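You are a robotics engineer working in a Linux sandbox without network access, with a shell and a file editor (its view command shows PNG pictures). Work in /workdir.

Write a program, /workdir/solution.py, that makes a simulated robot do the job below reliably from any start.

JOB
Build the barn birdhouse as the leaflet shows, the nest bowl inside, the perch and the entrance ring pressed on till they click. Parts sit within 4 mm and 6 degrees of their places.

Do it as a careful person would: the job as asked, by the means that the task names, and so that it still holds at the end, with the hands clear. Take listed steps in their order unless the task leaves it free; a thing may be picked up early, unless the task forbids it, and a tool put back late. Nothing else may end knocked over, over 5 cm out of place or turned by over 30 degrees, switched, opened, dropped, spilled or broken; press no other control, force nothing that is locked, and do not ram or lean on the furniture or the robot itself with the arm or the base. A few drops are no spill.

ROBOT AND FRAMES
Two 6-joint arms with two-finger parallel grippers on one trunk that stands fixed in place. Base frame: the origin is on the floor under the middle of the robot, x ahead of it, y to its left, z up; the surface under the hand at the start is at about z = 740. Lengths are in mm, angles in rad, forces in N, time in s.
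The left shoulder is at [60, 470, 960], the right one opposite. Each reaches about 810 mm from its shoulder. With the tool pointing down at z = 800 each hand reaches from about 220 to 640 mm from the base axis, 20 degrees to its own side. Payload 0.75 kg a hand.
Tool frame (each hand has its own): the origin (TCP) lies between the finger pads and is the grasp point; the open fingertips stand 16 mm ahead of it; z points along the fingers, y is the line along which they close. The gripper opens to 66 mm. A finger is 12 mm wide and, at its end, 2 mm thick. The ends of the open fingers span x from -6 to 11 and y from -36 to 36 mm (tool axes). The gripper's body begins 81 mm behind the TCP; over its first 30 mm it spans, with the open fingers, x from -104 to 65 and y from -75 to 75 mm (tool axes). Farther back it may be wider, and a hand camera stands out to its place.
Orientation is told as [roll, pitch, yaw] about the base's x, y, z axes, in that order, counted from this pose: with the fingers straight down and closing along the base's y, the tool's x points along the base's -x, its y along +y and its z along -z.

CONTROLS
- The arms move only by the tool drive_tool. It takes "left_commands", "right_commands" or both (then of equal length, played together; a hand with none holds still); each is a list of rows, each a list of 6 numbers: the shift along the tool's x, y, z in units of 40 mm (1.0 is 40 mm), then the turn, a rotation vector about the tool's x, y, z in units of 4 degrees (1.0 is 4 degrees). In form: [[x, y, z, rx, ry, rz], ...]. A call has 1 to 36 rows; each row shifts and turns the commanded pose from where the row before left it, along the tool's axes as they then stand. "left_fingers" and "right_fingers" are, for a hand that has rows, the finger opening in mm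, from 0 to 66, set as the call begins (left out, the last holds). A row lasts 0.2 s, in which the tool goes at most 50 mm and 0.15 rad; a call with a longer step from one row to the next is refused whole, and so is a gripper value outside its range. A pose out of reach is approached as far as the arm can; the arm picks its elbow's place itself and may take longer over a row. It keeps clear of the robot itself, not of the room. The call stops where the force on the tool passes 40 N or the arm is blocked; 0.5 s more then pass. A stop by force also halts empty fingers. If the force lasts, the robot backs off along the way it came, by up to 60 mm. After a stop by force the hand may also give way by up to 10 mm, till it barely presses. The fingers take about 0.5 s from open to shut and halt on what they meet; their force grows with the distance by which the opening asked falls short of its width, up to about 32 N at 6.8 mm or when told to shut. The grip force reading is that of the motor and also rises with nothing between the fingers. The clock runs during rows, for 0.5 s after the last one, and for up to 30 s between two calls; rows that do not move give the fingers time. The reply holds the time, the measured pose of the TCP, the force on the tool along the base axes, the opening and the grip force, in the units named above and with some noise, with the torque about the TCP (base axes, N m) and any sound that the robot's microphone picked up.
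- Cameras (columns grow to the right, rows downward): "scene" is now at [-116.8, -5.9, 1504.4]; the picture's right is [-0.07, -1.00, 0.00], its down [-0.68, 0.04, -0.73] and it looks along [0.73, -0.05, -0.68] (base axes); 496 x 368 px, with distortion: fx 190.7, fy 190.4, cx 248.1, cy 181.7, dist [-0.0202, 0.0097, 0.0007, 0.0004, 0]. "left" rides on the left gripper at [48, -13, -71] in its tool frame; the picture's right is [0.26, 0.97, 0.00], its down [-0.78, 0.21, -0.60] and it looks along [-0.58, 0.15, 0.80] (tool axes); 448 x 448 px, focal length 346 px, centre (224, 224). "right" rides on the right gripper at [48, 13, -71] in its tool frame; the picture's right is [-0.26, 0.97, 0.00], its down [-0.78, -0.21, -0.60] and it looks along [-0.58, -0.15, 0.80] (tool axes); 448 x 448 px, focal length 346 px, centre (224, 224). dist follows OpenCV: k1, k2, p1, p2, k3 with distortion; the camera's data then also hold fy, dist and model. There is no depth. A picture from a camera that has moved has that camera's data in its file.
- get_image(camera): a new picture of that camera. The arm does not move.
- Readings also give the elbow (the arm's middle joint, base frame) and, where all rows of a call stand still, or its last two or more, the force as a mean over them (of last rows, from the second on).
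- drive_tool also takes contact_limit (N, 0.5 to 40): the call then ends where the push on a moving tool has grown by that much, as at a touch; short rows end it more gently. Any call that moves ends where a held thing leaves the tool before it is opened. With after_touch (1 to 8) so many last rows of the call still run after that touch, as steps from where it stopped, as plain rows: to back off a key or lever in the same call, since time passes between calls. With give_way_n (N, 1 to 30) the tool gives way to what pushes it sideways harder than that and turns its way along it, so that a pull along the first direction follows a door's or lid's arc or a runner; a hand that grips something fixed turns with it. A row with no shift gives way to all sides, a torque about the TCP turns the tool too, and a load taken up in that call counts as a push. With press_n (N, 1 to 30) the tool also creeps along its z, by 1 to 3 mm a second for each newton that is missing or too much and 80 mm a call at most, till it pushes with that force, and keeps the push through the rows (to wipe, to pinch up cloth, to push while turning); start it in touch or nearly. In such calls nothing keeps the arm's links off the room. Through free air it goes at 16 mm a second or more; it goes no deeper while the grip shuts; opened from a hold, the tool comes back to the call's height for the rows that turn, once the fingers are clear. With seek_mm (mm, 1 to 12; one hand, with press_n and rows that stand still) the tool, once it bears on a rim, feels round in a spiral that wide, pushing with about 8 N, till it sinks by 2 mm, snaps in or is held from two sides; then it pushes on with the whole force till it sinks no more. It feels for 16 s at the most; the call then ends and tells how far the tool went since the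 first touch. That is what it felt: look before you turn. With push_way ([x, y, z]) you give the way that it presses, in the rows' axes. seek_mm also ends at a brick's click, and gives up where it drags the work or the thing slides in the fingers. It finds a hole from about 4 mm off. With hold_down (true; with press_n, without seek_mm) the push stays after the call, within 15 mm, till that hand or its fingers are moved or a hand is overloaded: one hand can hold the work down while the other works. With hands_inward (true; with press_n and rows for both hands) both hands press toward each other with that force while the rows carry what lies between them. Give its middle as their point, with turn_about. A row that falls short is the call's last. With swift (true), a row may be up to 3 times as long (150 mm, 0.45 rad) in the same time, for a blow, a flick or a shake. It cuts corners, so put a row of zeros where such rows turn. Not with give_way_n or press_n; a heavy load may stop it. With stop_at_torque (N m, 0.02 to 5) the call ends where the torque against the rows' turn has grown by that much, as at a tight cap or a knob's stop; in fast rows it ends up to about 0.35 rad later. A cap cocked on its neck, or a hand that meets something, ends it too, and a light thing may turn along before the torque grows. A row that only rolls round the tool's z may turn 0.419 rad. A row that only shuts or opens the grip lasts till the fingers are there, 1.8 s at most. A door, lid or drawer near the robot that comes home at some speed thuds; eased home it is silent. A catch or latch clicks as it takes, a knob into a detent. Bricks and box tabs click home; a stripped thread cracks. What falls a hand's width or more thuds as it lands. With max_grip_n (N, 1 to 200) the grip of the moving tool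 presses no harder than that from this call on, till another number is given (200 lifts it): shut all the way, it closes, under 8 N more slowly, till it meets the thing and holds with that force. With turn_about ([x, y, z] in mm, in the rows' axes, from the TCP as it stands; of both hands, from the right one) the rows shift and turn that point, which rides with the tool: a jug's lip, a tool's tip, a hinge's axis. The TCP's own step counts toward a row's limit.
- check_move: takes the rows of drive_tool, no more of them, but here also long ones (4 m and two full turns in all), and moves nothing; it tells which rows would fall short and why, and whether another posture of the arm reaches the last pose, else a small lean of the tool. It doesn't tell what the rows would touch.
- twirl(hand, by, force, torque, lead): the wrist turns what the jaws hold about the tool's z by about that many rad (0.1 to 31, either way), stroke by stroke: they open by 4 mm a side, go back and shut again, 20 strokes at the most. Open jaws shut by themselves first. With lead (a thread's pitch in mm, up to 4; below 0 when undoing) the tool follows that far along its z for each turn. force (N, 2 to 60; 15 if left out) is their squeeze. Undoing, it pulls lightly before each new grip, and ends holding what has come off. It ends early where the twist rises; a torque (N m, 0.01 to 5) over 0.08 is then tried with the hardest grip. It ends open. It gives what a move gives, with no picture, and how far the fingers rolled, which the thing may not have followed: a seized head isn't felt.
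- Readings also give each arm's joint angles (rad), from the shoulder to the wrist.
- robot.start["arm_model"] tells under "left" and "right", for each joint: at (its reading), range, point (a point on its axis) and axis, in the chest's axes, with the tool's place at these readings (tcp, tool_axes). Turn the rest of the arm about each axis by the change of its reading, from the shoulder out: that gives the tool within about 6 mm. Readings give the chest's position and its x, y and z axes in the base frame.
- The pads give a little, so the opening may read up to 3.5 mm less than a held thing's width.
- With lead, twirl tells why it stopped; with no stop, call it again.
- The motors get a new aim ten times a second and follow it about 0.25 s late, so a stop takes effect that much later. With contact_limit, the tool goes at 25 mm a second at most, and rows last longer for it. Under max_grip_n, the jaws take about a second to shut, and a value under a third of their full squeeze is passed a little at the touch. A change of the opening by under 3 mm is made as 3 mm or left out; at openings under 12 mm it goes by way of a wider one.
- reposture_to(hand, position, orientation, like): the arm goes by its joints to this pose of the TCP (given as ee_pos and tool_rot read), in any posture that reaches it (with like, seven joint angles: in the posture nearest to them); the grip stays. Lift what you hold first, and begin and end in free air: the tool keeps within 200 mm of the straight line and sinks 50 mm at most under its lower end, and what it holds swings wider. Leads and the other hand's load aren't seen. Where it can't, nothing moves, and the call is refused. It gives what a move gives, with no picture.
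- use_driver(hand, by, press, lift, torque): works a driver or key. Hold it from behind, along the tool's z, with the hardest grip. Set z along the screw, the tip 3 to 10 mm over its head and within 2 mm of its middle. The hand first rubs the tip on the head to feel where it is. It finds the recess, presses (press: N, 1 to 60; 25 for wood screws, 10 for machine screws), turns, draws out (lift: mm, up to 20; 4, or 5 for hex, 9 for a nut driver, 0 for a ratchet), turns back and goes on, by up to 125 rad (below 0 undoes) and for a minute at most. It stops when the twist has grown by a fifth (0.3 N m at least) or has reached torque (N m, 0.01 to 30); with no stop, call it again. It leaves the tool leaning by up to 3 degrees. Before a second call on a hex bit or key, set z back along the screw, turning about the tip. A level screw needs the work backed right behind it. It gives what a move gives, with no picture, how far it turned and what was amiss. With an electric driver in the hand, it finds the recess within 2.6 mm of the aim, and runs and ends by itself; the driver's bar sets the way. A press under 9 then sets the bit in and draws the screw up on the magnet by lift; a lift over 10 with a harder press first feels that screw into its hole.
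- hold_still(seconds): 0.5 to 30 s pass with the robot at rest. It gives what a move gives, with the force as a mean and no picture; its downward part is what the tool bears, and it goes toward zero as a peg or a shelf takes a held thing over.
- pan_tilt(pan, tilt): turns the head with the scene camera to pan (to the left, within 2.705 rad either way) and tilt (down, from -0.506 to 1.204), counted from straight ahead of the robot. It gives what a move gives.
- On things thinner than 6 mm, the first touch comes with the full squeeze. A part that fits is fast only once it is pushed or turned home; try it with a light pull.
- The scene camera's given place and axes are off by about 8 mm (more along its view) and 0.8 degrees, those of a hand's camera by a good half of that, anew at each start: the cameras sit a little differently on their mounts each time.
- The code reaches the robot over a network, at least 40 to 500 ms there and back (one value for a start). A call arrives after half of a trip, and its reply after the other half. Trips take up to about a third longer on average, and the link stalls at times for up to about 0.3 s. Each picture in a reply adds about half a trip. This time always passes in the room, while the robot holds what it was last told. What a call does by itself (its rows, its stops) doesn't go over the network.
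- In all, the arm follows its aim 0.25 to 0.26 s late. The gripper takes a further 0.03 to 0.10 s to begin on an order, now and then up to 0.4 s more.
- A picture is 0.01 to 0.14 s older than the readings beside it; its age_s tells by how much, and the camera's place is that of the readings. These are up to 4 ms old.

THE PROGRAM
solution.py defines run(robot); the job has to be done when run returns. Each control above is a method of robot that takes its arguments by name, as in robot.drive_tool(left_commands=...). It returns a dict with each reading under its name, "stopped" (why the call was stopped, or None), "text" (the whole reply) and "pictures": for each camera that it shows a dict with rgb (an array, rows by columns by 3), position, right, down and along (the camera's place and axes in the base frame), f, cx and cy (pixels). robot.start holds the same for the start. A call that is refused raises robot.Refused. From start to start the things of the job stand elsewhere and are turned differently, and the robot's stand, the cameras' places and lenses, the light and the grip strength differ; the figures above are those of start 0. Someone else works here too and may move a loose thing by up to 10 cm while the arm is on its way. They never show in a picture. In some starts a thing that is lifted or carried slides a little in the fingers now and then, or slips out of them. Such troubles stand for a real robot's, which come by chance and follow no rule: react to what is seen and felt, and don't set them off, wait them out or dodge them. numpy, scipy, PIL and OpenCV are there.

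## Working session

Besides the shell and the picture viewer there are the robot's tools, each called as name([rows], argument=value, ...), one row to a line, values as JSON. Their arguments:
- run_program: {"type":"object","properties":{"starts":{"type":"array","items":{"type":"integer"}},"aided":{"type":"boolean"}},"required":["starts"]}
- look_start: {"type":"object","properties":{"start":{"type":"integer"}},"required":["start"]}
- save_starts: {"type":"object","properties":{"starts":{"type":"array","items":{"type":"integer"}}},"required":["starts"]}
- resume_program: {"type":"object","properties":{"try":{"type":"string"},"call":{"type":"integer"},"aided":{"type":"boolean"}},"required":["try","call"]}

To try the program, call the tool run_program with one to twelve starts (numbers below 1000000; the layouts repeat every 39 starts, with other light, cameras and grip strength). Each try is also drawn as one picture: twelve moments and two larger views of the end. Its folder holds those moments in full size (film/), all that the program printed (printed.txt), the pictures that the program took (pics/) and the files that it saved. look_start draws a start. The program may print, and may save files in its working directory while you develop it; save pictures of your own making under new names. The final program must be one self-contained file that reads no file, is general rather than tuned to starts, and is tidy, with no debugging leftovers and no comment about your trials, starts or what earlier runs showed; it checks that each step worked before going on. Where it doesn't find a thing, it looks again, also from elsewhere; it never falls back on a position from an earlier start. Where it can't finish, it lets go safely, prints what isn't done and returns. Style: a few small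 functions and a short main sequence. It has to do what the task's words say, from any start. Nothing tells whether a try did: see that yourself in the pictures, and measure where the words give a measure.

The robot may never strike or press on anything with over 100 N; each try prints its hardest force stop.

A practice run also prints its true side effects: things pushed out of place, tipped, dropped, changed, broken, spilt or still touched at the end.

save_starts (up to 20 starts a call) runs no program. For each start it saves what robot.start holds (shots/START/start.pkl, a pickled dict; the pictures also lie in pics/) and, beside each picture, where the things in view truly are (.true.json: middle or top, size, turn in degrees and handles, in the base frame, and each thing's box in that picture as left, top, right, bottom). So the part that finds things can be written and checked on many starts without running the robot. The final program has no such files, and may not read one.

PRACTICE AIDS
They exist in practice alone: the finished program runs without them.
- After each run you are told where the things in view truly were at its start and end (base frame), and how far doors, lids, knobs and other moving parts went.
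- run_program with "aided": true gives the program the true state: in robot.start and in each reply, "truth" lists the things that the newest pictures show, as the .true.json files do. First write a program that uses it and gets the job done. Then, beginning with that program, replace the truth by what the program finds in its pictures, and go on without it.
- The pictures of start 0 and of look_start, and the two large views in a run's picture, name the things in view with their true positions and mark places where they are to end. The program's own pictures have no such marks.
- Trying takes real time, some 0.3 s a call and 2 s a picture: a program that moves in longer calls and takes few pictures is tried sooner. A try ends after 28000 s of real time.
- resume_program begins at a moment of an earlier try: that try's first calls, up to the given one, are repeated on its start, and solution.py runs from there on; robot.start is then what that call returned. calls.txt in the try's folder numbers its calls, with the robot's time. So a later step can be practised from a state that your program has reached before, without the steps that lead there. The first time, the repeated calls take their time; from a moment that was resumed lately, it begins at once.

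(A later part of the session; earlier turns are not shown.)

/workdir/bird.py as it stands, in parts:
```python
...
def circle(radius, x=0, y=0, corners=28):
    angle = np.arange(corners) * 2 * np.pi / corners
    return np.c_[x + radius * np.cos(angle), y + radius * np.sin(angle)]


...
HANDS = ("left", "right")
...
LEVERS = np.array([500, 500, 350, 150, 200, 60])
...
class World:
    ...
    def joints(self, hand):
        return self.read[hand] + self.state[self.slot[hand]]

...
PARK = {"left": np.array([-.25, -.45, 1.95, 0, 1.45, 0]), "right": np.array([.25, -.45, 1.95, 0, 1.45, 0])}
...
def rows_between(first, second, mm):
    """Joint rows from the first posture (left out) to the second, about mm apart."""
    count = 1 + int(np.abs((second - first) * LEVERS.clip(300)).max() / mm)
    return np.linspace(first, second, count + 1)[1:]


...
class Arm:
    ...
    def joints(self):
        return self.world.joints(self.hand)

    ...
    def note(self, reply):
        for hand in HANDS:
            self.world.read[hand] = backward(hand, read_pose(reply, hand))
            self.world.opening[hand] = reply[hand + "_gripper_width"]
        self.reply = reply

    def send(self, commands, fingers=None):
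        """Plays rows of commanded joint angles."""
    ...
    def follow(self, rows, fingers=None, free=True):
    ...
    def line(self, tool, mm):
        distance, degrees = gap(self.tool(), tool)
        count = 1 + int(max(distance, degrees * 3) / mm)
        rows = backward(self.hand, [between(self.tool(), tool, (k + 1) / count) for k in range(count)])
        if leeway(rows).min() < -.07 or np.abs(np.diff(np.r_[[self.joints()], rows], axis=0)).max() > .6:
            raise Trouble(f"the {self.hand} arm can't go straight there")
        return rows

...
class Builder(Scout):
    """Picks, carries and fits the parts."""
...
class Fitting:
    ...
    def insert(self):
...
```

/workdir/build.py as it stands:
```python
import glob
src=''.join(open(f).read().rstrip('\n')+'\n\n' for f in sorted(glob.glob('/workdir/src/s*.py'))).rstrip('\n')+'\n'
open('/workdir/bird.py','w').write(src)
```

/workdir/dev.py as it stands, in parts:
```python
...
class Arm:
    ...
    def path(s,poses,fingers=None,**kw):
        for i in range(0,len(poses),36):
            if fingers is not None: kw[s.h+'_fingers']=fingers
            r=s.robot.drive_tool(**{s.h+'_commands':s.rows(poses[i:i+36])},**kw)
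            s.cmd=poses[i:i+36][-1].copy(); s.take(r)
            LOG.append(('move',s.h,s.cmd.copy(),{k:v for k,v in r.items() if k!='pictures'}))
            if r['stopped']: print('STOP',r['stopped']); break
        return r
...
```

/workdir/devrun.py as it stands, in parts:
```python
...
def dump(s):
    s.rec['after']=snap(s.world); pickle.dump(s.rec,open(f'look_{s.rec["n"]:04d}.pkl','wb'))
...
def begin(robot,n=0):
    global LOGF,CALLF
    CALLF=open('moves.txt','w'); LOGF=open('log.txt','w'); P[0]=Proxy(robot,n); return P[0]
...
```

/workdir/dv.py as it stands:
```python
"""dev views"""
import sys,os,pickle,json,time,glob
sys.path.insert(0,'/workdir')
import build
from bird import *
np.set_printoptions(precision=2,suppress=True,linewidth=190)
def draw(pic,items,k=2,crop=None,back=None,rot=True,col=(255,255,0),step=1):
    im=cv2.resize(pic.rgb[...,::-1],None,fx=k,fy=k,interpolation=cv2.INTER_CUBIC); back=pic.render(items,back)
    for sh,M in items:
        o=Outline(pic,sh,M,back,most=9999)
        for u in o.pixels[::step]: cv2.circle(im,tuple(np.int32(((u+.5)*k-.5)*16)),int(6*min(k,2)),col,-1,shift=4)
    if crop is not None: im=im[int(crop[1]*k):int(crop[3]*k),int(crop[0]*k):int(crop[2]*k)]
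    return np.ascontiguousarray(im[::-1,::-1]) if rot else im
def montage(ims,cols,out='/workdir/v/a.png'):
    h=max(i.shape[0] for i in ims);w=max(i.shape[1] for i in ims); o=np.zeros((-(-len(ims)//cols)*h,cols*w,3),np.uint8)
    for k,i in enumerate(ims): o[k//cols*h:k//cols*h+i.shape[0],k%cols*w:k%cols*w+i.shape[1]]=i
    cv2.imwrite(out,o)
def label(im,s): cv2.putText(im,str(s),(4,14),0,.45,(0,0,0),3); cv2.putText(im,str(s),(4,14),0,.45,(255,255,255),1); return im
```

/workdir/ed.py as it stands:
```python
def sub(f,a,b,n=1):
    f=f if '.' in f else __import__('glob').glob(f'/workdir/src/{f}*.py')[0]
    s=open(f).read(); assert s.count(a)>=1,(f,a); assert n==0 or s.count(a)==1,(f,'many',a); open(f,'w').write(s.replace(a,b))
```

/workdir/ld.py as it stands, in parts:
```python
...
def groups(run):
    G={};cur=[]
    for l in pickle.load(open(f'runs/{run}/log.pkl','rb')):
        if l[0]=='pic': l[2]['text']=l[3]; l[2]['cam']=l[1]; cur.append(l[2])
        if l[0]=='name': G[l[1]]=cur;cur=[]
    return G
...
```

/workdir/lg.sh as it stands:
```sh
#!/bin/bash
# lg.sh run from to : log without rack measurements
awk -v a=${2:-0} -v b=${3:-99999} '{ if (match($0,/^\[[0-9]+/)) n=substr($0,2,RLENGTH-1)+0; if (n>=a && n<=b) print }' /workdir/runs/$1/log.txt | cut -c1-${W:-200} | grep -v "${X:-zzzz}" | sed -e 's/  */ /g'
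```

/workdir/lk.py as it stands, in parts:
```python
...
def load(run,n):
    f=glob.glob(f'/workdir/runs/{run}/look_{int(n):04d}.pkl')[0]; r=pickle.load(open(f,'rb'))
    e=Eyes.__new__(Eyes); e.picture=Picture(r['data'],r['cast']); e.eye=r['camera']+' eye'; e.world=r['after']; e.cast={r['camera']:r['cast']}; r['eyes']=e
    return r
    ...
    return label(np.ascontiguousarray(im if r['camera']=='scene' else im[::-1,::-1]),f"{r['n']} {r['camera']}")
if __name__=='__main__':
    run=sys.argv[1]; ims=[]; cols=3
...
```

```bash
cd /workdir; X='settle \|: ok' ./lg.sh 012_start2 38 | cut -c1-150 | head -120
```

```text
[38 134s] l spot hat: [344. 299. 743.] yaw -180 (0.3s)
[38 134s] l spot cupola: [362. 362. 744.] yaw 73 (0.3s)
[41 147s] r vane: NO q0.28 n163 s2.4 d0.6/0.1
[41 147s] r spot ring: [ 496. -308. 752.] yaw 1 (0.1s)
[41 147s] r spot perch: [ 366. -331. 752.] yaw 156 (0.8s)
[46 164s] l spot beam: [474. 170. 749.] yaw 25 (1.4s)
[49 177s] r spot bowl: [ 413. -156. 746.] yaw 4 (0.2s)
[49 177s] == checkpoint surveyed
[49 177s] floor [478.31 -25.1 771.85]
[49 177s] bowl [ 413.37 -155.83 745.83]
[49 177s] far wall [534.07 296.47 757.91]
[49 177s] near wall [531.86 152.58 758.82]
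[49 177s] flower gable [635.34 297.48 757.42]
[49 177s] front gable [631.73 152.64 757.48]
[49 177s] perch [ 367.05 -331.21 752.54]
[49 177s] ring [ 495.91 -307.8 752.99]
[49 177s] beam [473.5 170.04 749.48]
[49 177s] first panel [ 556.09 -281.12 783.65]
[49 177s] second panel [ 626.43 -282.58 783.79]
[49 177s] cupola [362.8 361.36 743.69]
[49 177s] hat [344.41 298.21 744.78]
[49 177s] vane [ 471.54 -225.64 759.53]
[49 177s] board [499.52 -24.71 746.12]
[49 177s] plan floor right 10.674579201567457 lean -35.0 rock 0.0
[61 194s] entered [ 1.44 0.83 -0.26 -0.36 0.06 -0.19]
[62 195s] gripped floor 26.8 [-0.42 0.34 0.39 -0.25 -0.11 0.37]
[64 198s] in hand floor 26.8 [ 0.67 3.03 0.35 -0.76 -1.29 -0.56]
[72 214s] set down [ 0.21 -0.88 -1.14 -0.11 0.09 0.2 ]
[76 218s] == checkpoint prepared
[76 218s] plan bowl right 10.500534153222263 lean 30.0 rock 0.0
[88 233s] gripped bowl 50.5 [-0.57 1.42 0.91 -0.48 0.05 -0.06]
[90 235s] in hand bowl 50.5 [ 1.89 1.03 -2.06 1.36 -0.31 0.29]
[94 251s] sight left [-3.26 -3.09 15.67 -2.23 0.82 0.12] sd [0.31 0.46 0.25 0.21 0.21 1. ]
[95 251s] sight right [-3.34 -3.66 15.76 -2.41 0.96 0.28] sd [0.2 0.21 0.19 0.17 0.18 0.75]
[96 253s] at [-0.34 -0.36 7.16 -0.11 0.21 0.25] sd [0.19 0.21 0.19 0.17 0.18 0.75]
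[97 253s] sight left [-0.66 -0.03 6.69 0.31 0.23 0.32] sd [0.29 0.42 0.23 0.19 0.23 0.88]
[98 253s] r bowl: NO q0.32 n137 s2.4 d0.5/0.1
[98 253s] sight right [-0.27 -0.94 9.53 2.06 0.2 0.24] sd [0.24 0.24 0.21 0.32 0.33 0.9 ]
[103 258s] at [ 0.63 0. 3.39 -0.13 -0.02 -0. ] sd [0.24 0.24 0.21 0.32 0.33 0.9 ]
[103 258s] == checkpoint at bowl
[109 262s] settled [-0.31 -0.54 1.11 -0.08 0.33 -0.06] sd [0.24 0.24 0.21 0.32 0.33 0.9 ]
[110 264s] push [-0.9 -0.31 -4.43 -0.09 -0.12 0.08] sd [0.24 0.24 0.21 0.32 0.33 0.9 ]
[111 267s] push [-0.63 0.59 -9.44 0.39 0.19 -0.23] sd [0.24 0.24 0.21 0.32 0.33 0.9 ]
[112 267s] sight left [ -0.29 2.18 -11.09 1.54 1.93 0.42] sd [0.28 0.45 0.26 0.32 0.25 0.91]
[113 267s] r bowl: NO q0.31 n135 s1.7 d0.4/0.2
[113 267s] sight right [ 0.05 0.68 -9.4 -0.28 0.66 0.28] sd [0.23 0.24 0.21 0.31 0.32 0.9 ]
[118 272s] r bowl: NO q0.32 n140 s1.6 d0.5/0.2
[118 272s] final [ -0.17 0.67 -11.38 -0.41 -1.79 0.1 ] sd [0.22 0.22 0.24 0.21 0.22 1.11]
[118 272s] == checkpoint done bowl
[118 272s] plan far wall left 10.668972482409053 lean 40.0 rock 0.0
[131 292s] gripped far wall 6.8 [-0.88 -0.02 2.14 -0.06 0.12 -0.09]
[133 295s] in hand far wall 6.9 [-0.08 -0.11 0.99 0.61 0.17 -0.23]
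[136 304s] r bowl: NO q0.32 n98 s2.8 d0.6/0.1
[136 304s] sight right [ 0.73 6.37 22.96 0.87 0.29 -0.26] sd [0.39 0.35 0.23 0.21 0.25 0.22]
[137 304s] sight left [ 0.61 7.26 23.01 1.11 0.14 -0.12] sd [0.23 0.27 0.22 0.17 0.14 0.15]
[139 307s] at [-0.37 -0.44 6.57 -0.12 -0.02 0.06] sd [0.22 0.27 0.22 0.17 0.14 0.15]
[140 307s] r bowl: NO q0.28 n98 s2.6 d0.6/0.1
[140 307s] sight right [-0.53 -0.62 6.4 -0.25 0.32 -0.13] sd [0.36 0.33 0.22 0.19 0.22 0.21]
[141 307s] sight left [-1.02 0.14 6.13 -0.06 0.27 -0.07] sd [0.22 0.26 0.21 0.16 0.13 0.14]
[148 313s] at [ 0.87 -0.1 2.92 0.2 0.07 0.2 ] sd [0.22 0.26 0.21 0.16 0.13 0.14]
[148 313s] == checkpoint at far wall
[154 318s] settled [ 0.69 -0.48 0.73 0.06 -0.22 -0.02] sd [0.21 0.26 0.21 0.16 0.13 0.14]
[155 320s] push [ 1.07 1.11 -5.12 0.25 -0.22 0.02] sd [0.21 0.26 0.21 0.16 0.13 0.14]
[156 323s] push [ 2.26 0.85 -12.71 0.17 -0.55 -0.01] sd [0.21 0.26 0.21 0.16 0.13 0.14]
[157 323s] r bowl: NO q0.31 n98 s3.3 d0.7/0.0
[157 323s] sight right [ 2.05 1.41 -12.83 0.43 -0.33 -0.07] sd [0.5 0.4 0.22 0.21 0.29 0.23]
[158 323s] sight left [ 0.62 1.8 -12.82 0.44 0.13 -0.33] sd [0.23 0.28 0.21 0.17 0.14 0.14]
[163 328s] final [ 0.37 0.52 -12.77 -0.03 0.16 -0.15] sd [0.22 0.27 0.22 0.16 0.14 0.14]
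[163 328s] == checkpoint done far wall
[163 328s] plan near wall left 10.680906039198458 lean 40.0 rock 0.0
[176 346s] gripped near wall 6.9 [-1.48 0.22 0.77 -0.33 -0.02 -0.44]
[178 348s] in hand near wall 6.9 [-1.03 0.02 0.8 0.53 -0.18 0.24]
[181 358s] r bowl: NO q0.24 n60 s1.9 d0.4/0.1
[181 358s] sight right [ 0.96 -0.08 25.7 -0.67 -0.01 0.35] sd [0.31 0.38 0.22 0.22 0.19 0.17]
[182 358s] sight left [ 0.79 0.4 25.84 -0.65 0.1 0.3 ] sd [0.21 0.3 0.21 0.19 0.13 0.13]
[189 365s] at [-0.67 0.93 4.53 0.41 -0.02 -0.16] sd [0.21 0.3 0.21 0.19 0.13 0.13]
[190 365s] r bowl: NO q0.27 n58 s2.9 d0.6/0.2
[190 365s] sight right [-0.85 1.49 4.35 0.63 0.01 0.06] sd [0.29 0.36 0.22 0.21 0.17 0.16]
[191 365s] sight left [-1.93 2.69 3.41 0.67 0.26 0.08] sd [0.2 0.29 0.21 0.19 0.13 0.13]
[192 367s] at [-0.46 0.36 3.11 0.06 -0.06 -0.29] sd [0.2 0.29 0.21 0.19 0.13 0.13]
[192 367s] == checkpoint at near wall
[198 372s] settled [0.1 0.64 1.03 0.36 0.02 0.04] sd [0.2 0.29 0.21 0.19 0.13 0.13]
[199 373s] push [-0.11 1.73 -5.59 0.32 -0.05 -0.21] sd [0.2 0.29 0.21 0.19 0.13 0.13]
[200 376s] push [ 1.65 0.79 -13.1 -0.02 -0.25 0.04] sd [0.2 0.29 0.21 0.19 0.13 0.13]
[201 376s] r bowl: NO q0.31 n57 s3.8 d0.7/0.2
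[201 376s] sight right [ 0.56 1.6 -12.85 0.48 0.29 -0.13] sd [0.35 0.43 0.23 0.24 0.21 0.17]
[202 376s] sight left [ 0.02 1.57 -12.85 0.29 0.66 -0.19] sd [0.21 0.32 0.21 0.2 0.13 0.13]
[207 381s] final [ 0.19 0.69 -12.98 0.1 -0.04 -0.1 ] sd [0.21 0.28 0.22 0.16 0.14 0.12]
[207 381s] == checkpoint done near wall
[207 381s] plan flower gable left 5.877657208248706 lean 50.0 rock 5.0
[210 392s] l flower gable: NO q0.33 n182 s2.9 d0.8/0.9
[212 394s] l flower gable: NO q0.19 n269 s0.9 d0.3/0.1
[215 398s] gripped flower gable 7.6 [ 1.13 -0.26 0.8 0.11 0.36 -0.14]
[217 400s] in hand flower gable 7.2 [-0.18 -0.41 -1.93 -1.83 -3.56 -0.02]
[221 420s] sight right [ 2.21 18. 23.45 0.69 -1.14 0.59] sd [0.26 0.45 0.34 0.28 0.19 0.29]
[222 420s] l bowl: NO q0.48 n10 s1.7 d0.3/0.0
[222 420s] sight left [ 1.26 17.62 23.7 0.41 -0.83 0.46] sd [0.23 0.23 0.23 0.13 0.14 0.14]
[224 424s] at [-0.47 2.37 7.09 -0.3 0.07 0.1 ] sd [0.22 0.22 0.23 0.13 0.14 0.14]
[225 424s] sight right [-0.56 2.6 6.88 -0.27 -0.18 0.32] sd [0.22 0.39 0.33 0.25 0.26 0.34]
[226 424s] l near wall: NO q0.25 n10 s0.4 d0.0/0.0
[226 424s] sight left [-1.32 2.13 6.74 -0.22 0.12 0.17] sd [0.21 0.21 0.22 0.13 0.13 0.13]
[229 428s] at [-0.03 1.14 2.78 0.28 -0.2 -0.37] sd [0.21 0.21 0.22 0.13 0.13 0.13]
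[229 428s] == checkpoint at flower gable
[235 432s] settled [-0.47 0.93 1.52 0.2 0.33 0.12] sd [0.21 0.21 0.22 0.13 0.13 0.13]
[236 434s] push [-1.94 2.07 -4.97 0.02 0.26 0.15] sd [0.21 0.21 0.22 0.13 0.13 0.13]
[237 437s] push [ -1.08 1.17 -10.94 -0.41 0.12 0.38] sd [0.21 0.21 0.22 0.13 0.13 0.13]
[238 437s] r flower gable: NO q0.24 n49 s0.4 d0.7/0.3
[238 437s] r flower gable: NO q0.24 n49 s0.5 d0.8/0.8
[238 437s] r flower gable: NO q0.25 n75 s0.6 d3.0/1.6
[238 437s] sight right [ -1.19 1.31 -10.92 -0.42 0.02 0.34] sd [4.14 1.73 1.37 0.73 1.99 0.86]
[239 437s] l near wall: NO q0.22 n16 s0.8 d0.1/0.1
[239 437s] sight left [ -2.41 0.67 -11.67 -0.46 0.79 -0.2 ] sd [0.9 0.25 0.31 0.14 0.37 0.14]
[244 442s] final [ -0.37 0.62 -12.88 -0.02 0.13 0.15] sd [0.25 0.2 0.22 0.14 0.15 0.13]
[244 442s] == checkpoint done flower gable
[244 442s] plan front gable left 5.834703320475888 lean 50.0 rock 5.0
[258 473s] gripped front gable 7.6 [ 0.5 0.43 0.12 -0.18 0.34 0.21]
[260 475s] in hand front gable 7.3 [-0.38 -0.37 0.16 -0.93 -2.47 0.16]
[264 495s] r bowl: NO q0.00 n1 s0.0 d0.0/0.0
[264 495s] r far wall: NO q0.33 n58 s1.7 d0.3/0.1
[264 495s] r flower gable: NO q0.09 n188 s1.5 d0.3/0.1
```

```bash
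cd /workdir && ./lg.sh 012_start10 44 | tail -42; tail -14 runs/012_start10/moves.txt
```

```text
[49 181s] r vane: ok q0.42 n159 s2.1 d0.3/0.1
[49 181s] r spot bowl: [ 393. -177. 747.] yaw -1 (0.2s)
[49 181s] == checkpoint surveyed
[49 181s] floor [480.88 -16.92 772.21]
[49 181s] bowl [ 392.72 -177.05 746.64]
[49 181s] far wall [527.77 306.27 758.72]
[49 181s] near wall [529.01 161.91 758.46]
[49 181s] flower gable [631.44 309.24 757.75]
[49 181s] front gable [630.58 165.82 758.92]
[49 181s] perch [ 514.31 -312.82 751.88]
[49 181s] ring [ 334.69 -259.5 753.23]
[49 181s] beam [438.03 232.94 749.54]
[49 181s] first panel [ 563.08 -271.16 784.16]
[49 181s] second panel [ 633.65 -270.54 783.45]
[49 181s] cupola [490.2 352.24 745.58]
[49 181s] hat [336.36 353.55 745.72]
[49 181s] vane [ 478.29 -217.25 759.21]
[49 181s] board [501.57 -15.42 746.24]
[49 181s] plan floor right 10.706048878957803 lean 38.0 rock 0.0
[52 193s] r floor: ok q0.68 n247 s0.8 d0.3/0.1
[54 194s] r floor: ok q0.61 n278 s0.7 d0.2/0.1
[55 196s] settle [ 1.81 6.63 3.78 -0.5 -0.41 -0.15]
[56 197s] settle [-1.88 2.64 0.39 -0.27 -0.26 0.04]
[57 197s] settle [-2.81 1.27 -0.2 -0.44 -0.78 -0.44]
[58 198s] settle [-0.45 1.39 1.12 -0.24 -0.45 -0.18]
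[59 200s] entered [ 5.93 -7.76 -9.16 0.72 1.11 -0.18]
[59 200s] settle [-6.33 7.99 9.01 -0.72 -1.11 0.18]
[60 200s] settle [-6.99 8.58 8.42 -1.07 -1.05 0.27]
[61 201s] settle [-8.58 8.83 7.29 -1.57 -1.03 0.06]
[62 203s] gripped floor 0.0 [13.55 -0.04 -2.96 0.77 0.94 0.88]
[64 206s] Traceback (most recent call last):
 File "solution.py", line 8, in run
 b.prepare(); checkpoint(b,'prepared')
 ~~~~~~~~~^^
 File "/workdir/bird.py", line 1431, in prepare
 self.pick("floor", move)
 ~~~~~~~~~^^^^^^^^^^^^^^^
 File "/workdir/bird.py", line 1375, in pick
 raise Trouble(f"the fingers missed the {name}")
bird.Trouble: the fingers missed the floor

[64 206s] == checkpoint 
48 180.9 drive_tool right 25 [ 383.9 -219.6  960.5] F [-6. -4.  1.] w 65.9 q [0.442, 0.145, 1.951, 0.815, 0.649, 1.441]
50 189.4 drive_tool right 36 [ 434.6 -124.4  834.7] F [-5. -7.  2.] w 36.0 q [0.855, 0.74, 1.419, -0.419, 0.761, -0.808]
51 192.7 drive_tool right 14 [450.9 -64.6 811.4] F [-3. -5.  2.] w 36.0 q [0.991, 0.938, 1.237, -0.824, 0.798, -1.566]
53 194.5 drive_tool right 5 [462.3 -59.  790.5] F [-6. -7.  3.] w 36.0 q [0.973, 1.002, 1.191, -0.834, 0.755, -1.577]
55 195.7 drive_tool right 2 [466.2 -59.6 784.1] F [-6. -9.  3.] w 36.0 q [0.967, 1.024, 1.17, -0.829, 0.76, -1.581]
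56 196.6 drive_tool right 1 [471.1 -63.5 783.7] F [ 4.  7. -3.] w 36.0 q [0.955, 1.025, 1.167, -0.824, 0.757, -1.598]
57 197.3 drive_tool right 1 [472.3 -65.  783.8] F [ 6. 10. -2.] w 35.6 q [0.953, 1.022, 1.177, -0.844, 0.748, -1.572]
58 198.1 drive_tool right 1 [469.6 -64.8 783.4] F [-2. -4. -3.] w 36.0 q [0.957, 1.021, 1.179, -0.836, 0.754, -1.58]
59 199.6 drive_tool right 5 [476.5 -58.4 783.6] F [-9. -9. 10.] w 36.4 q [0.954, 1.043, 1.138, -0.837, 0.756, -1.597]
60 200.4 drive_tool right 1 [477.4 -57.9 783.6] F [-9. -4. 20.] w 36.4 q [0.952, 1.043, 1.138, -0.835, 0.748, -1.602]
61 201.3 drive_tool right 1 [479.4 -57.8 783.8] F [-6.  4. 22.] w 36.4 q [0.946, 1.042, 1.14, -0.834, 0.736, -1.602]
62 202.9 drive_tool right 4 [486.2 -66.1 783.4] F [-4. -1. 19.] w 0.0 q [0.929, 1.041, 1.141, -0.833, 0.738, -1.601]
63 204.4 drive_tool right 4 [484.  -61.2 783.8] F [-2.  0. 17.] w 34.9 q [0.936, 1.042, 1.139, -0.834, 0.731, -1.605]
64 206.4 drive_tool right 7 [446.  -66.4 799.1] F [ 7.  8. -5.] w 36.0 q [0.988, 0.948, 1.253, -0.804, 0.773, -1.567]
```

View /workdir/runs/012_start2/film.png

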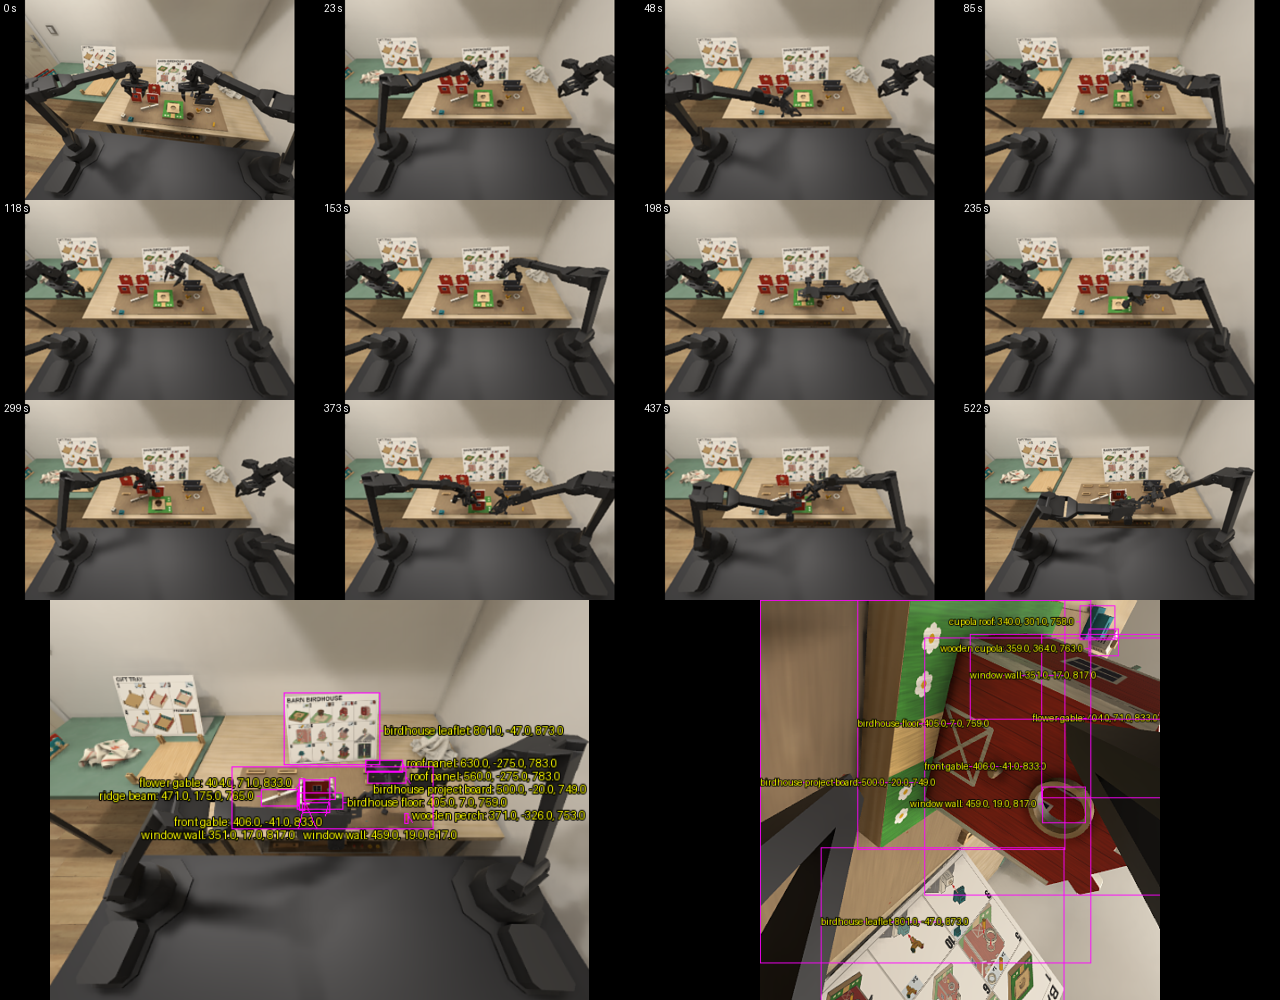

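```bash
cd /workdir && X='settle \|: ok' ./lg.sh 012_start2 264 | cut -c1-150; ./lg.sh 012_start2 138 232 | grep "settle \|gripped\|== " | cut -c1-70 | head -60; ls runs/012_start2 | grep ck_
```

```text
[264 495s] r bowl: NO q0.00 n1 s0.0 d0.0/0.0
[264 495s] r far wall: NO q0.33 n58 s1.7 d0.3/0.1
[264 495s] r flower gable: NO q0.09 n188 s1.5 d0.3/0.1
[264 495s] sight right [ 1.45 -14.46 23.71 0.6 -1.1 0.05] sd [0.27 0.36 0.23 0.18 0.17 0.18]
[265 495s] l near wall: NO q0.00 n5 s0.0 d0.0/0.0
[265 495s] sight left [ 0.71 -14.64 23.5 0.6 -0.98 -0.05] sd [0.24 0.22 0.21 0.13 0.13 0.13]
[271 503s] at [-0.26 -2.31 6.26 0.41 0.23 -0.18] sd [0.24 0.22 0.2 0.12 0.13 0.13]
[272 503s] r bowl: NO q0.00 n0 s0.0 d0.0/0.0
[272 503s] r far wall: NO q0.47 n87 s0.8 d0.1/0.1
[272 503s] r flower gable: NO q0.12 n194 s1.6 d0.4/0.0
[272 503s] sight right [-0.44 -2.02 6.57 0.54 0.14 0.16] sd [0.27 0.37 0.22 0.19 0.16 0.18]
[273 503s] l near wall: NO q0.00 n5 s0.0 d0.0/0.0
[273 503s] sight left [-1.12 -2.21 6.33 0.41 0.36 0.01] sd [0.23 0.22 0.2 0.12 0.13 0.13]
[276 507s] at [ 1.35 -0.76 3.5 0.62 -0.18 -0.28] sd [0.23 0.22 0.2 0.12 0.13 0.13]
[276 507s] == checkpoint at front gable
[282 512s] settled [ 0.27 -0.11 1.11 -0.1 0.11 0.1 ] sd [0.23 0.22 0.2 0.12 0.13 0.13]
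[283 514s] push [-1.96 1.76 -7.27 0.23 0.6 0.19] sd [0.23 0.22 0.2 0.12 0.13 0.13]
[284 516s] push [ -0.45 0.32 -12.85 -0.18 0.27 0.12] sd [0.23 0.22 0.2 0.12 0.13 0.13]
[285 516s] r bowl: NO q0.00 n0 s0.0 d0.0/0.0
[285 516s] r far wall: NO q0.31 n58 s1.0 d0.2/0.0
[285 516s] r flower gable: NO q0.10 n188 s1.7 d0.3/0.1
[285 516s] sight right [ -0. 0.8 -12.78 0.03 0.02 -0.05] sd [0.3 0.44 0.21 0.21 0.16 0.19]
[286 516s] l bowl: NO q0.28 n167 s1.1 d0.2/0.1
[286 516s] l far wall: NO q0.21 n186 s2.0 d0.3/0.1
[286 516s] l near wall: NO q0.00 n7 s0.0 d0.0/0.0
[286 516s] sight left [ -0.9 0.54 -13.06 -0.05 0.26 -0.06] sd [0.25 0.25 0.19 0.13 0.13 0.14]
[291 521s] final [ 0.08 0.18 -12.69 -0.28 0. 0.11] sd [0.24 0.23 0.21 0.14 0.14 0.14]
[291 521s] == checkpoint done front gable
[291 521s] == checkpoint 
[138 306s] settle [-0.5 2.74 2.47 -0.32 0.37 -0.23]
[139 307s] settle [-0.06 -0.37 -0.61 -0.06 -0.12 0.03]
[142 309s] settle [-0.11 -0.87 -1.08 0.27 -0.06 0.06]
[143 310s] settle [ 2.66 -2. -1.45 0.43 0.25 -0.23]
[144 310s] settle [ 2.8 -0.96 0.13 0.27 0.71 0.09]
[145 311s] settle [-1.38 1. -0.34 -0.06 -0.07 0.11]
[146 312s] settle [ 1.42 -0.13 -1.31 0.03 0.12 -0.11]
[147 313s] settle [ 2.39 -0.89 -0.44 0.2 0.48 0.29]
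[148 313s] == checkpoint at far wall
[148 313s] settle [-0.99 0.88 1.02 -0.07 0.2 0.2 ]
[149 314s] settle [-0.43 0.85 -0.32 -0.16 0.04 0.1 ]
[150 315s] settle [ 1.19 0.02 -1.33 -0.15 0.05 0.09]
[151 316s] settle [ 1.68 -0.73 -0.6 0.05 0.32 0.19]
[152 317s] settle [ 0.26 -1.15 0.25 0.27 0.32 0.2 ]
[153 318s] settle [-0.95 0.24 -0.01 0.01 0.1 -0.02]
[163 328s] == checkpoint done far wall
[169 340s] settle [-2.07 1.7 2. -0.4 -0.13 -0.14]
[170 340s] settle [-1.17 0.71 -0.15 -0.25 -0.24 0.01]
[171 341s] settle [ 1.17 -0.69 -1.64 0.03 -0.17 -0.16]
[172 342s] settle [-1.07 0.51 1.44 0.24 0.02 0.15]
[173 343s] settle [-0.81 1.53 0.65 -0.02 -0.07 -0.06]
[174 343s] settle [ 1.06 -0.77 -1.52 0.28 -0.08 0.18]
[176 346s] gripped near wall 6.9 [-1.48 0.22 0.77 -0.33 -0.02 -0.44]
[183 360s] settle [-0.72 1.53 1.71 -0.47 -0.15 -0.1 ]
[184 361s] settle [ 0.45 0.81 0.3 -0.37 0.02 -0.15]
[185 362s] settle [ 1.6 -0.5 -0.49 -0.21 0.23 -0.06]
[186 363s] settle [ 3.84 -1.4 -0.95 0.22 0.55 0.27]
[187 364s] settle [ 0.78 0.66 -0.58 0.03 0.28 0.13]
[188 364s] settle [ 0.38 1.47 -0.71 -0.15 0.23 -0.13]
[192 367s] settle [ 0.2 -0.46 0.31 0.14 0.06 -0.26]
[192 367s] == checkpoint at near wall
[192 367s] settle [-0.75 -0.46 1.47 0.14 0.06 -0.26]
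[193 368s] settle [ 0.08 -0.74 -0.09 0.17 -0.05 0.04]
[194 368s] settle [ 0.75 0.69 -0.51 -0.08 0.05 -0.01]
[195 369s] settle [ 1.66 0.58 -0.43 -0.06 0.27 -0.09]
[196 370s] settle [ 2.43 -0.62 -0.49 0.03 0.41 0.22]
[197 371s] settle [ 0.84 0.02 -0.03 -0.08 0.35 0.14]
[207 381s] == checkpoint done near wall
[213 396s] settle [ 9.16 -2.1 -9.11 0.95 -0.32 1.15]
[214 396s] settle [-1.27 0.18 -0.73 -0.02 -0.36 0.08]
[215 398s] gripped flower gable 7.6 [ 1.13 -0.26 0.8 0.11 0.36 -0.14]
[223 423s] settle [-0.5 2.11 -0.75 0.04 -0.4 0.12]
[224 424s] settle [ 0.21 -0.62 0.45 0.1 0.07 0.3 ]
[227 426s] settle [-2.19 -0.56 -0.55 -0.04 -0.31 0.23]
[228 427s] settle [ 0.32 0.79 -0.78 -0.1 -0.03 0.05]
[229 428s] settle [ 0.19 0.14 -0.12 0.13 -0.21 -0.44]
[229 428s] == checkpoint at flower gable
[229 428s] settle [-0.99 1.17 0.77 0.13 -0.21 -0.44]
[230 428s] settle [-1.18 0.43 1.41 0.1 -0.21 -0.19]
[231 429s] settle [-0.02 -0.02 -0.87 0.05 -0.07 0.15]
[232 430s] settle [ 0.06 -0.02 -0.96 0.01 -0.02 0.05]
ck_0049.pkl
ck_0076.pkl
ck_0103.pkl
ck_0118.pkl
ck_0148.pkl
ck_0163.pkl
ck_0192.pkl
ck_0207.pkl
ck_0229.pkl
ck_0244.pkl
ck_0276.pkl
ck_0291.pkl
```

```bash
cd /workdir && ls runs/012_start2 | grep look | tail -14 | tr '\n' ' '; python lk.py 012_start2 210 212 238 264 265 290 c=3
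```

```text
look_0239.pkl look_0243.pkl look_0244.pkl look_0248.pkl look_0250.pkl look_0260.pkl look_0264.pkl look_0265.pkl look_0272.pkl look_0273.pkl look_0285.pkl look_0286.pkl look_0290.pkl look_0291.pkl 
```

View /workdir/v/a.png

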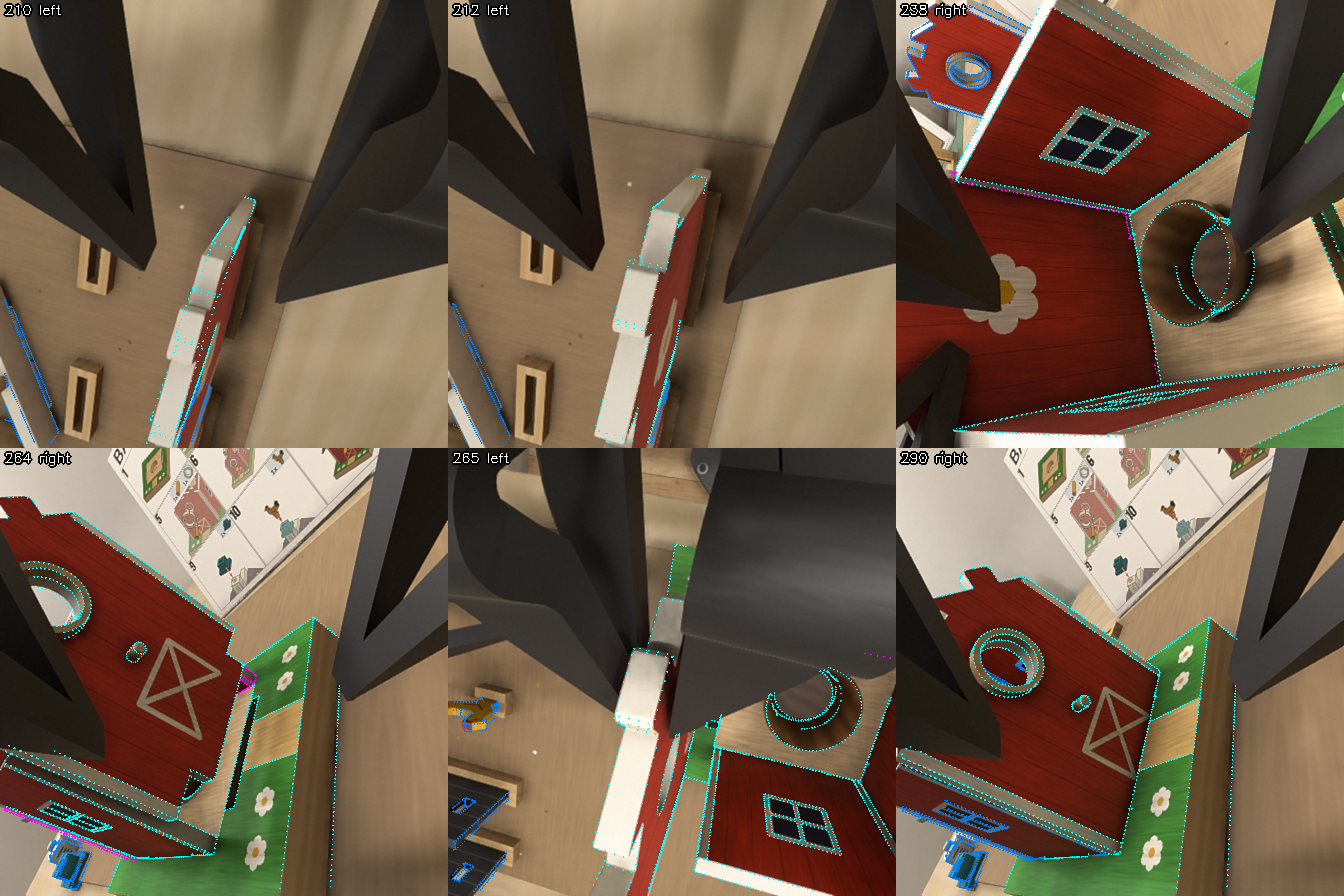

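```bash
cd /workdir
grep -n "^13[0-9] \|^14[0-9] \|^27[0-9] \|^10[0-3] " runs/012_start2/moves.txt | awk '{print}' | sed -n '3p;14p;24p'
cat > solution.py <<'EOF'
import sys; sys.path.insert(0,'/workdir')
from devrun import *
def run(robot):
    r=begin(robot); b=Builder(r); rng=np.random.default_rng(1); out=[]
    for a in b.arms.values(): a.follow(rows_between(a.joints(),PARK[a.hand],38))
    for h,q in (('left',[-.95,.6,1.3,.3,.9,-.8]),('right',[.95,.5,1.5,-.6,1.2,.5])):
        a=b.arms[h]; a.follow(rows_between(a.joints(),np.array(q),38)); L=np.array([[-3,-21,-9,-3,-4,-4],[3,15,5,3,4,4]])/1000
        for mode in (0,1):
            for k in range(30):
                q0=a.joints(); d=rng.uniform(.2,2.5,6)*rng.choice([-1,1],6)/LEVERS.clip(150)
                c=q0+d+np.where(d>0,L[1],L[0]); mid=q0+L.mean(0)
                jump=c.copy(); jump[1]=mid[1]
                a.send([c] if mode==0 else [jump,c,c])
                q1=a.joints(); q2=q1
                if k%10==9: a.note(r.hold_still(seconds=3)); q2=a.joints()
                out.append((h,mode,q0,d,c,q1,q2))
        a.follow(rows_between(a.joints(),PARK[h],38))
    pickle.dump(out,open('log.pkl','wb'))
EOF
```

```text
73:102 257.0 drive_tool right 1 [409.6   8.9 808.7] F [-3. -4. -3.] w 50.4 q [0.829, 0.957, 1.172, 0.593, 0.632, 2.108]
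104:144 310.3 drive_tool left 1 [461.6  34.2 880.5] F [-4.  3. -3.] w 6.8 q [-0.64, 0.881, 1.117, -0.802, 0.869, -1.79]
203:276 507.1 drive_tool left 1 [376.6 -26.8 891.7] F [ 0.  2. -4.] w 7.3 q [-1.259, 0.999, 0.928, 0.932, 1.188, 1.463]
```

run_program(starts=[2])

```text
start 2: the program ran to its end; ended at 181 s after 138 calls; force stops 0; side effects: none; picture: runs/013_start2/film.png
truly, at the start (base frame, mm): birdhouse floor middle [470.0, -20.0, 759.0], turned -90.0 degrees; nest bowl middle [415.0, -152.0, 763.0], turned -37.0 degrees; front gable middle [625.0, 160.0, 820.0], turned -90.0 degrees; flower gable middle [630.0, 305.0, 820.0], turned -90.0 degrees; window wall middle [530.0, 302.0, 804.0], turned -90.0 degrees; roof panel middle [630.0, -275.0, 783.0], turned -158.0 degrees; window wall middle [530.0, 158.0, 804.0], turned -90.0 degrees; roof panel middle [560.0, -275.0, 783.0], turned -158.0 degrees; ridge beam middle [471.0, 175.0, 765.0], turned 25.0 degrees; wooden cupola middle [359.0, 364.0, 763.0], turned -17.0 degrees; cupola roof middle [340.0, 301.0, 758.0], turned -179.0 degrees; rooster vane middle [475.0, -221.0, 772.0], turned -90.0 degrees; entrance ring middle [500.0, -302.0, 752.0], turned -158.0 degrees; wooden perch middle [371.0, -326.0, 752.0], turned 73.0 degrees; birdhouse project board middle [500.0, -20.0, 749.0], turned -90.0 degrees
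truly, at the end (base frame, mm): birdhouse floor middle [470.0, -20.0, 759.0], turned -90.0 degrees; nest bowl middle [415.0, -152.0, 763.0], turned -37.0 degrees; front gable middle [625.0, 160.0, 820.0], turned -90.0 degrees; flower gable middle [630.0, 305.0, 820.0], turned -90.0 degrees; window wall middle [530.0, 302.0, 804.0], turned -90.0 degrees; roof panel middle [630.0, -275.0, 783.0], turned -158.0 degrees; window wall middle [530.0, 158.0, 804.0], turned -90.0 degrees; roof panel middle [560.0, -275.0, 783.0], turned -158.0 degrees; ridge beam middle [471.0, 175.0, 765.0], turned 25.0 degrees; wooden cupola middle [359.0, 364.0, 763.0], turned -17.0 degrees; cupola roof middle [340.0, 301.0, 758.0], turned -179.0 degrees; rooster vane middle [475.0, -221.0, 772.0], turned -90.0 degrees; entrance ring middle [500.0, -302.0, 752.0], turned -158.0 degrees; wooden perch middle [371.0, -326.0, 752.0], turned 73.0 degrees
```

```bash
cd /workdir && cat > t3.py <<'EOF'
from dv import *
import matplotlib; matplotlib.use('Agg'); import matplotlib.pyplot as plt
o=pickle.load(open(sys.argv[1]+'/log.pkl','rb'))
fig,ax=plt.subplots(2,6,figsize=(16,6))
for i,h in enumerate(HANDS):
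  for mode,col in ((0,'r'),(1,'b')):
    R=[x for x in o if x[0]==h and x[1]==mode]; q0,d,c,q1,q2=[np.array([x[k] for x in R])*1000 for k in range(2,7)]
    for j in range(6): ax[i,j].plot((c-q0)[:,j],(q1-q0)[:,j],col+'.'); ax[i,j].grid(True)
    print(h,mode,'creep',(q2-q1)[9::10].round(1).tolist())
plt.tight_layout(); plt.savefig('v/a.png',dpi=80)
EOF
python t3.py runs/013_start2
```

```text
Traceback (most recent call last):
  File "/workdir/t3.py", line 2, in <module>
    import matplotlib; matplotlib.use('Agg'); import matplotlib.pyplot as plt
    ^^^^^^^^^^^^^^^^^
ModuleNotFoundError: No module named 'matplotlib'
```

```bash
cd /workdir && cat > t3.py <<'EOF'
from dv import *
def scatter(sets,title='',S=230):
    im=np.full((S,S,3),255,np.uint8); A=np.vstack([np.c_[x,y] for x,y,_ in sets]); m=np.abs(A).max(0)*1.1+1e-9
    cv2.line(im,(0,S//2),(S,S//2),(200,200,200)); cv2.line(im,(S//2,0),(S//2,S),(200,200,200)); cv2.rectangle(im,(0,0),(S-1,S-1),(0,0,0))
    for x,y,c in sets:
        for a,b in zip(x,y): cv2.circle(im,(int(S/2+a/m[0]*S/2),int(S/2-b/m[1]*S/2)),2,c,-1)
    cv2.putText(im,f'{title} x{m[0]:.0f} y{m[1]:.0f}',(4,14),0,.45,(0,0,0)); return im
if __name__=='__main__':
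  o=pickle.load(open(sys.argv[1]+'/log.pkl','rb')); ims=[]
  for i,h in enumerate(HANDS):
    D={}
    for mode in (0,1):
      R=[x for x in o if x[0]==h and x[1]==mode]; q0,d,c,q1,q2=[np.array([x[k] for x in R])*1000 for k in range(2,7)]
      D[mode]=(c-q0,q1-q0); print(h,mode,'creep',(q2-q1)[9::10].round(1).tolist())
    ims+=[scatter([(D[m][0][:,j],D[m][1][:,j],col) for m,col in ((0,(0,0,255)),(1,(255,0,0)))],f'{h} q{j}') for j in range(6)]
  cv2.imwrite('v/a.png',np.vstack([np.hstack(ims[:6]),np.hstack(ims[6:])]))
EOF
python t3.py runs/013_start2
```

```text
left 0 creep [[-0.2, -0.4, 0.0, -0.0, 0.5, -0.0], [-0.7, 0.1, 0.7, 1.8, 0.6, -0.9], [0.3, -0.1, 0.2, 4.4, 0.2, 1.4]]
left 1 creep [[0.0, 0.0, 0.0, 0.0, 0.0, 0.0], [0.1, -0.3, 0.5, 0.0, -0.2, 0.0], [0.0, 0.0, 0.0, 0.0, 0.0, 0.0]]
right 0 creep [[-0.4, -0.1, -0.3, 2.3, -0.1, -1.8], [-0.4, -1.0, 1.3, 0.9, -2.6, 1.3], [0.6, 0.5, -1.8, -2.9, -0.0, 2.2]]
right 1 creep [[0.0, 0.0, 0.0, 0.0, 0.0, 0.0], [1.2, -0.1, 3.9, -2.0, -2.1, 0.8], [0.0, 0.0, 0.0, 0.0, 0.0, 0.0]]
```

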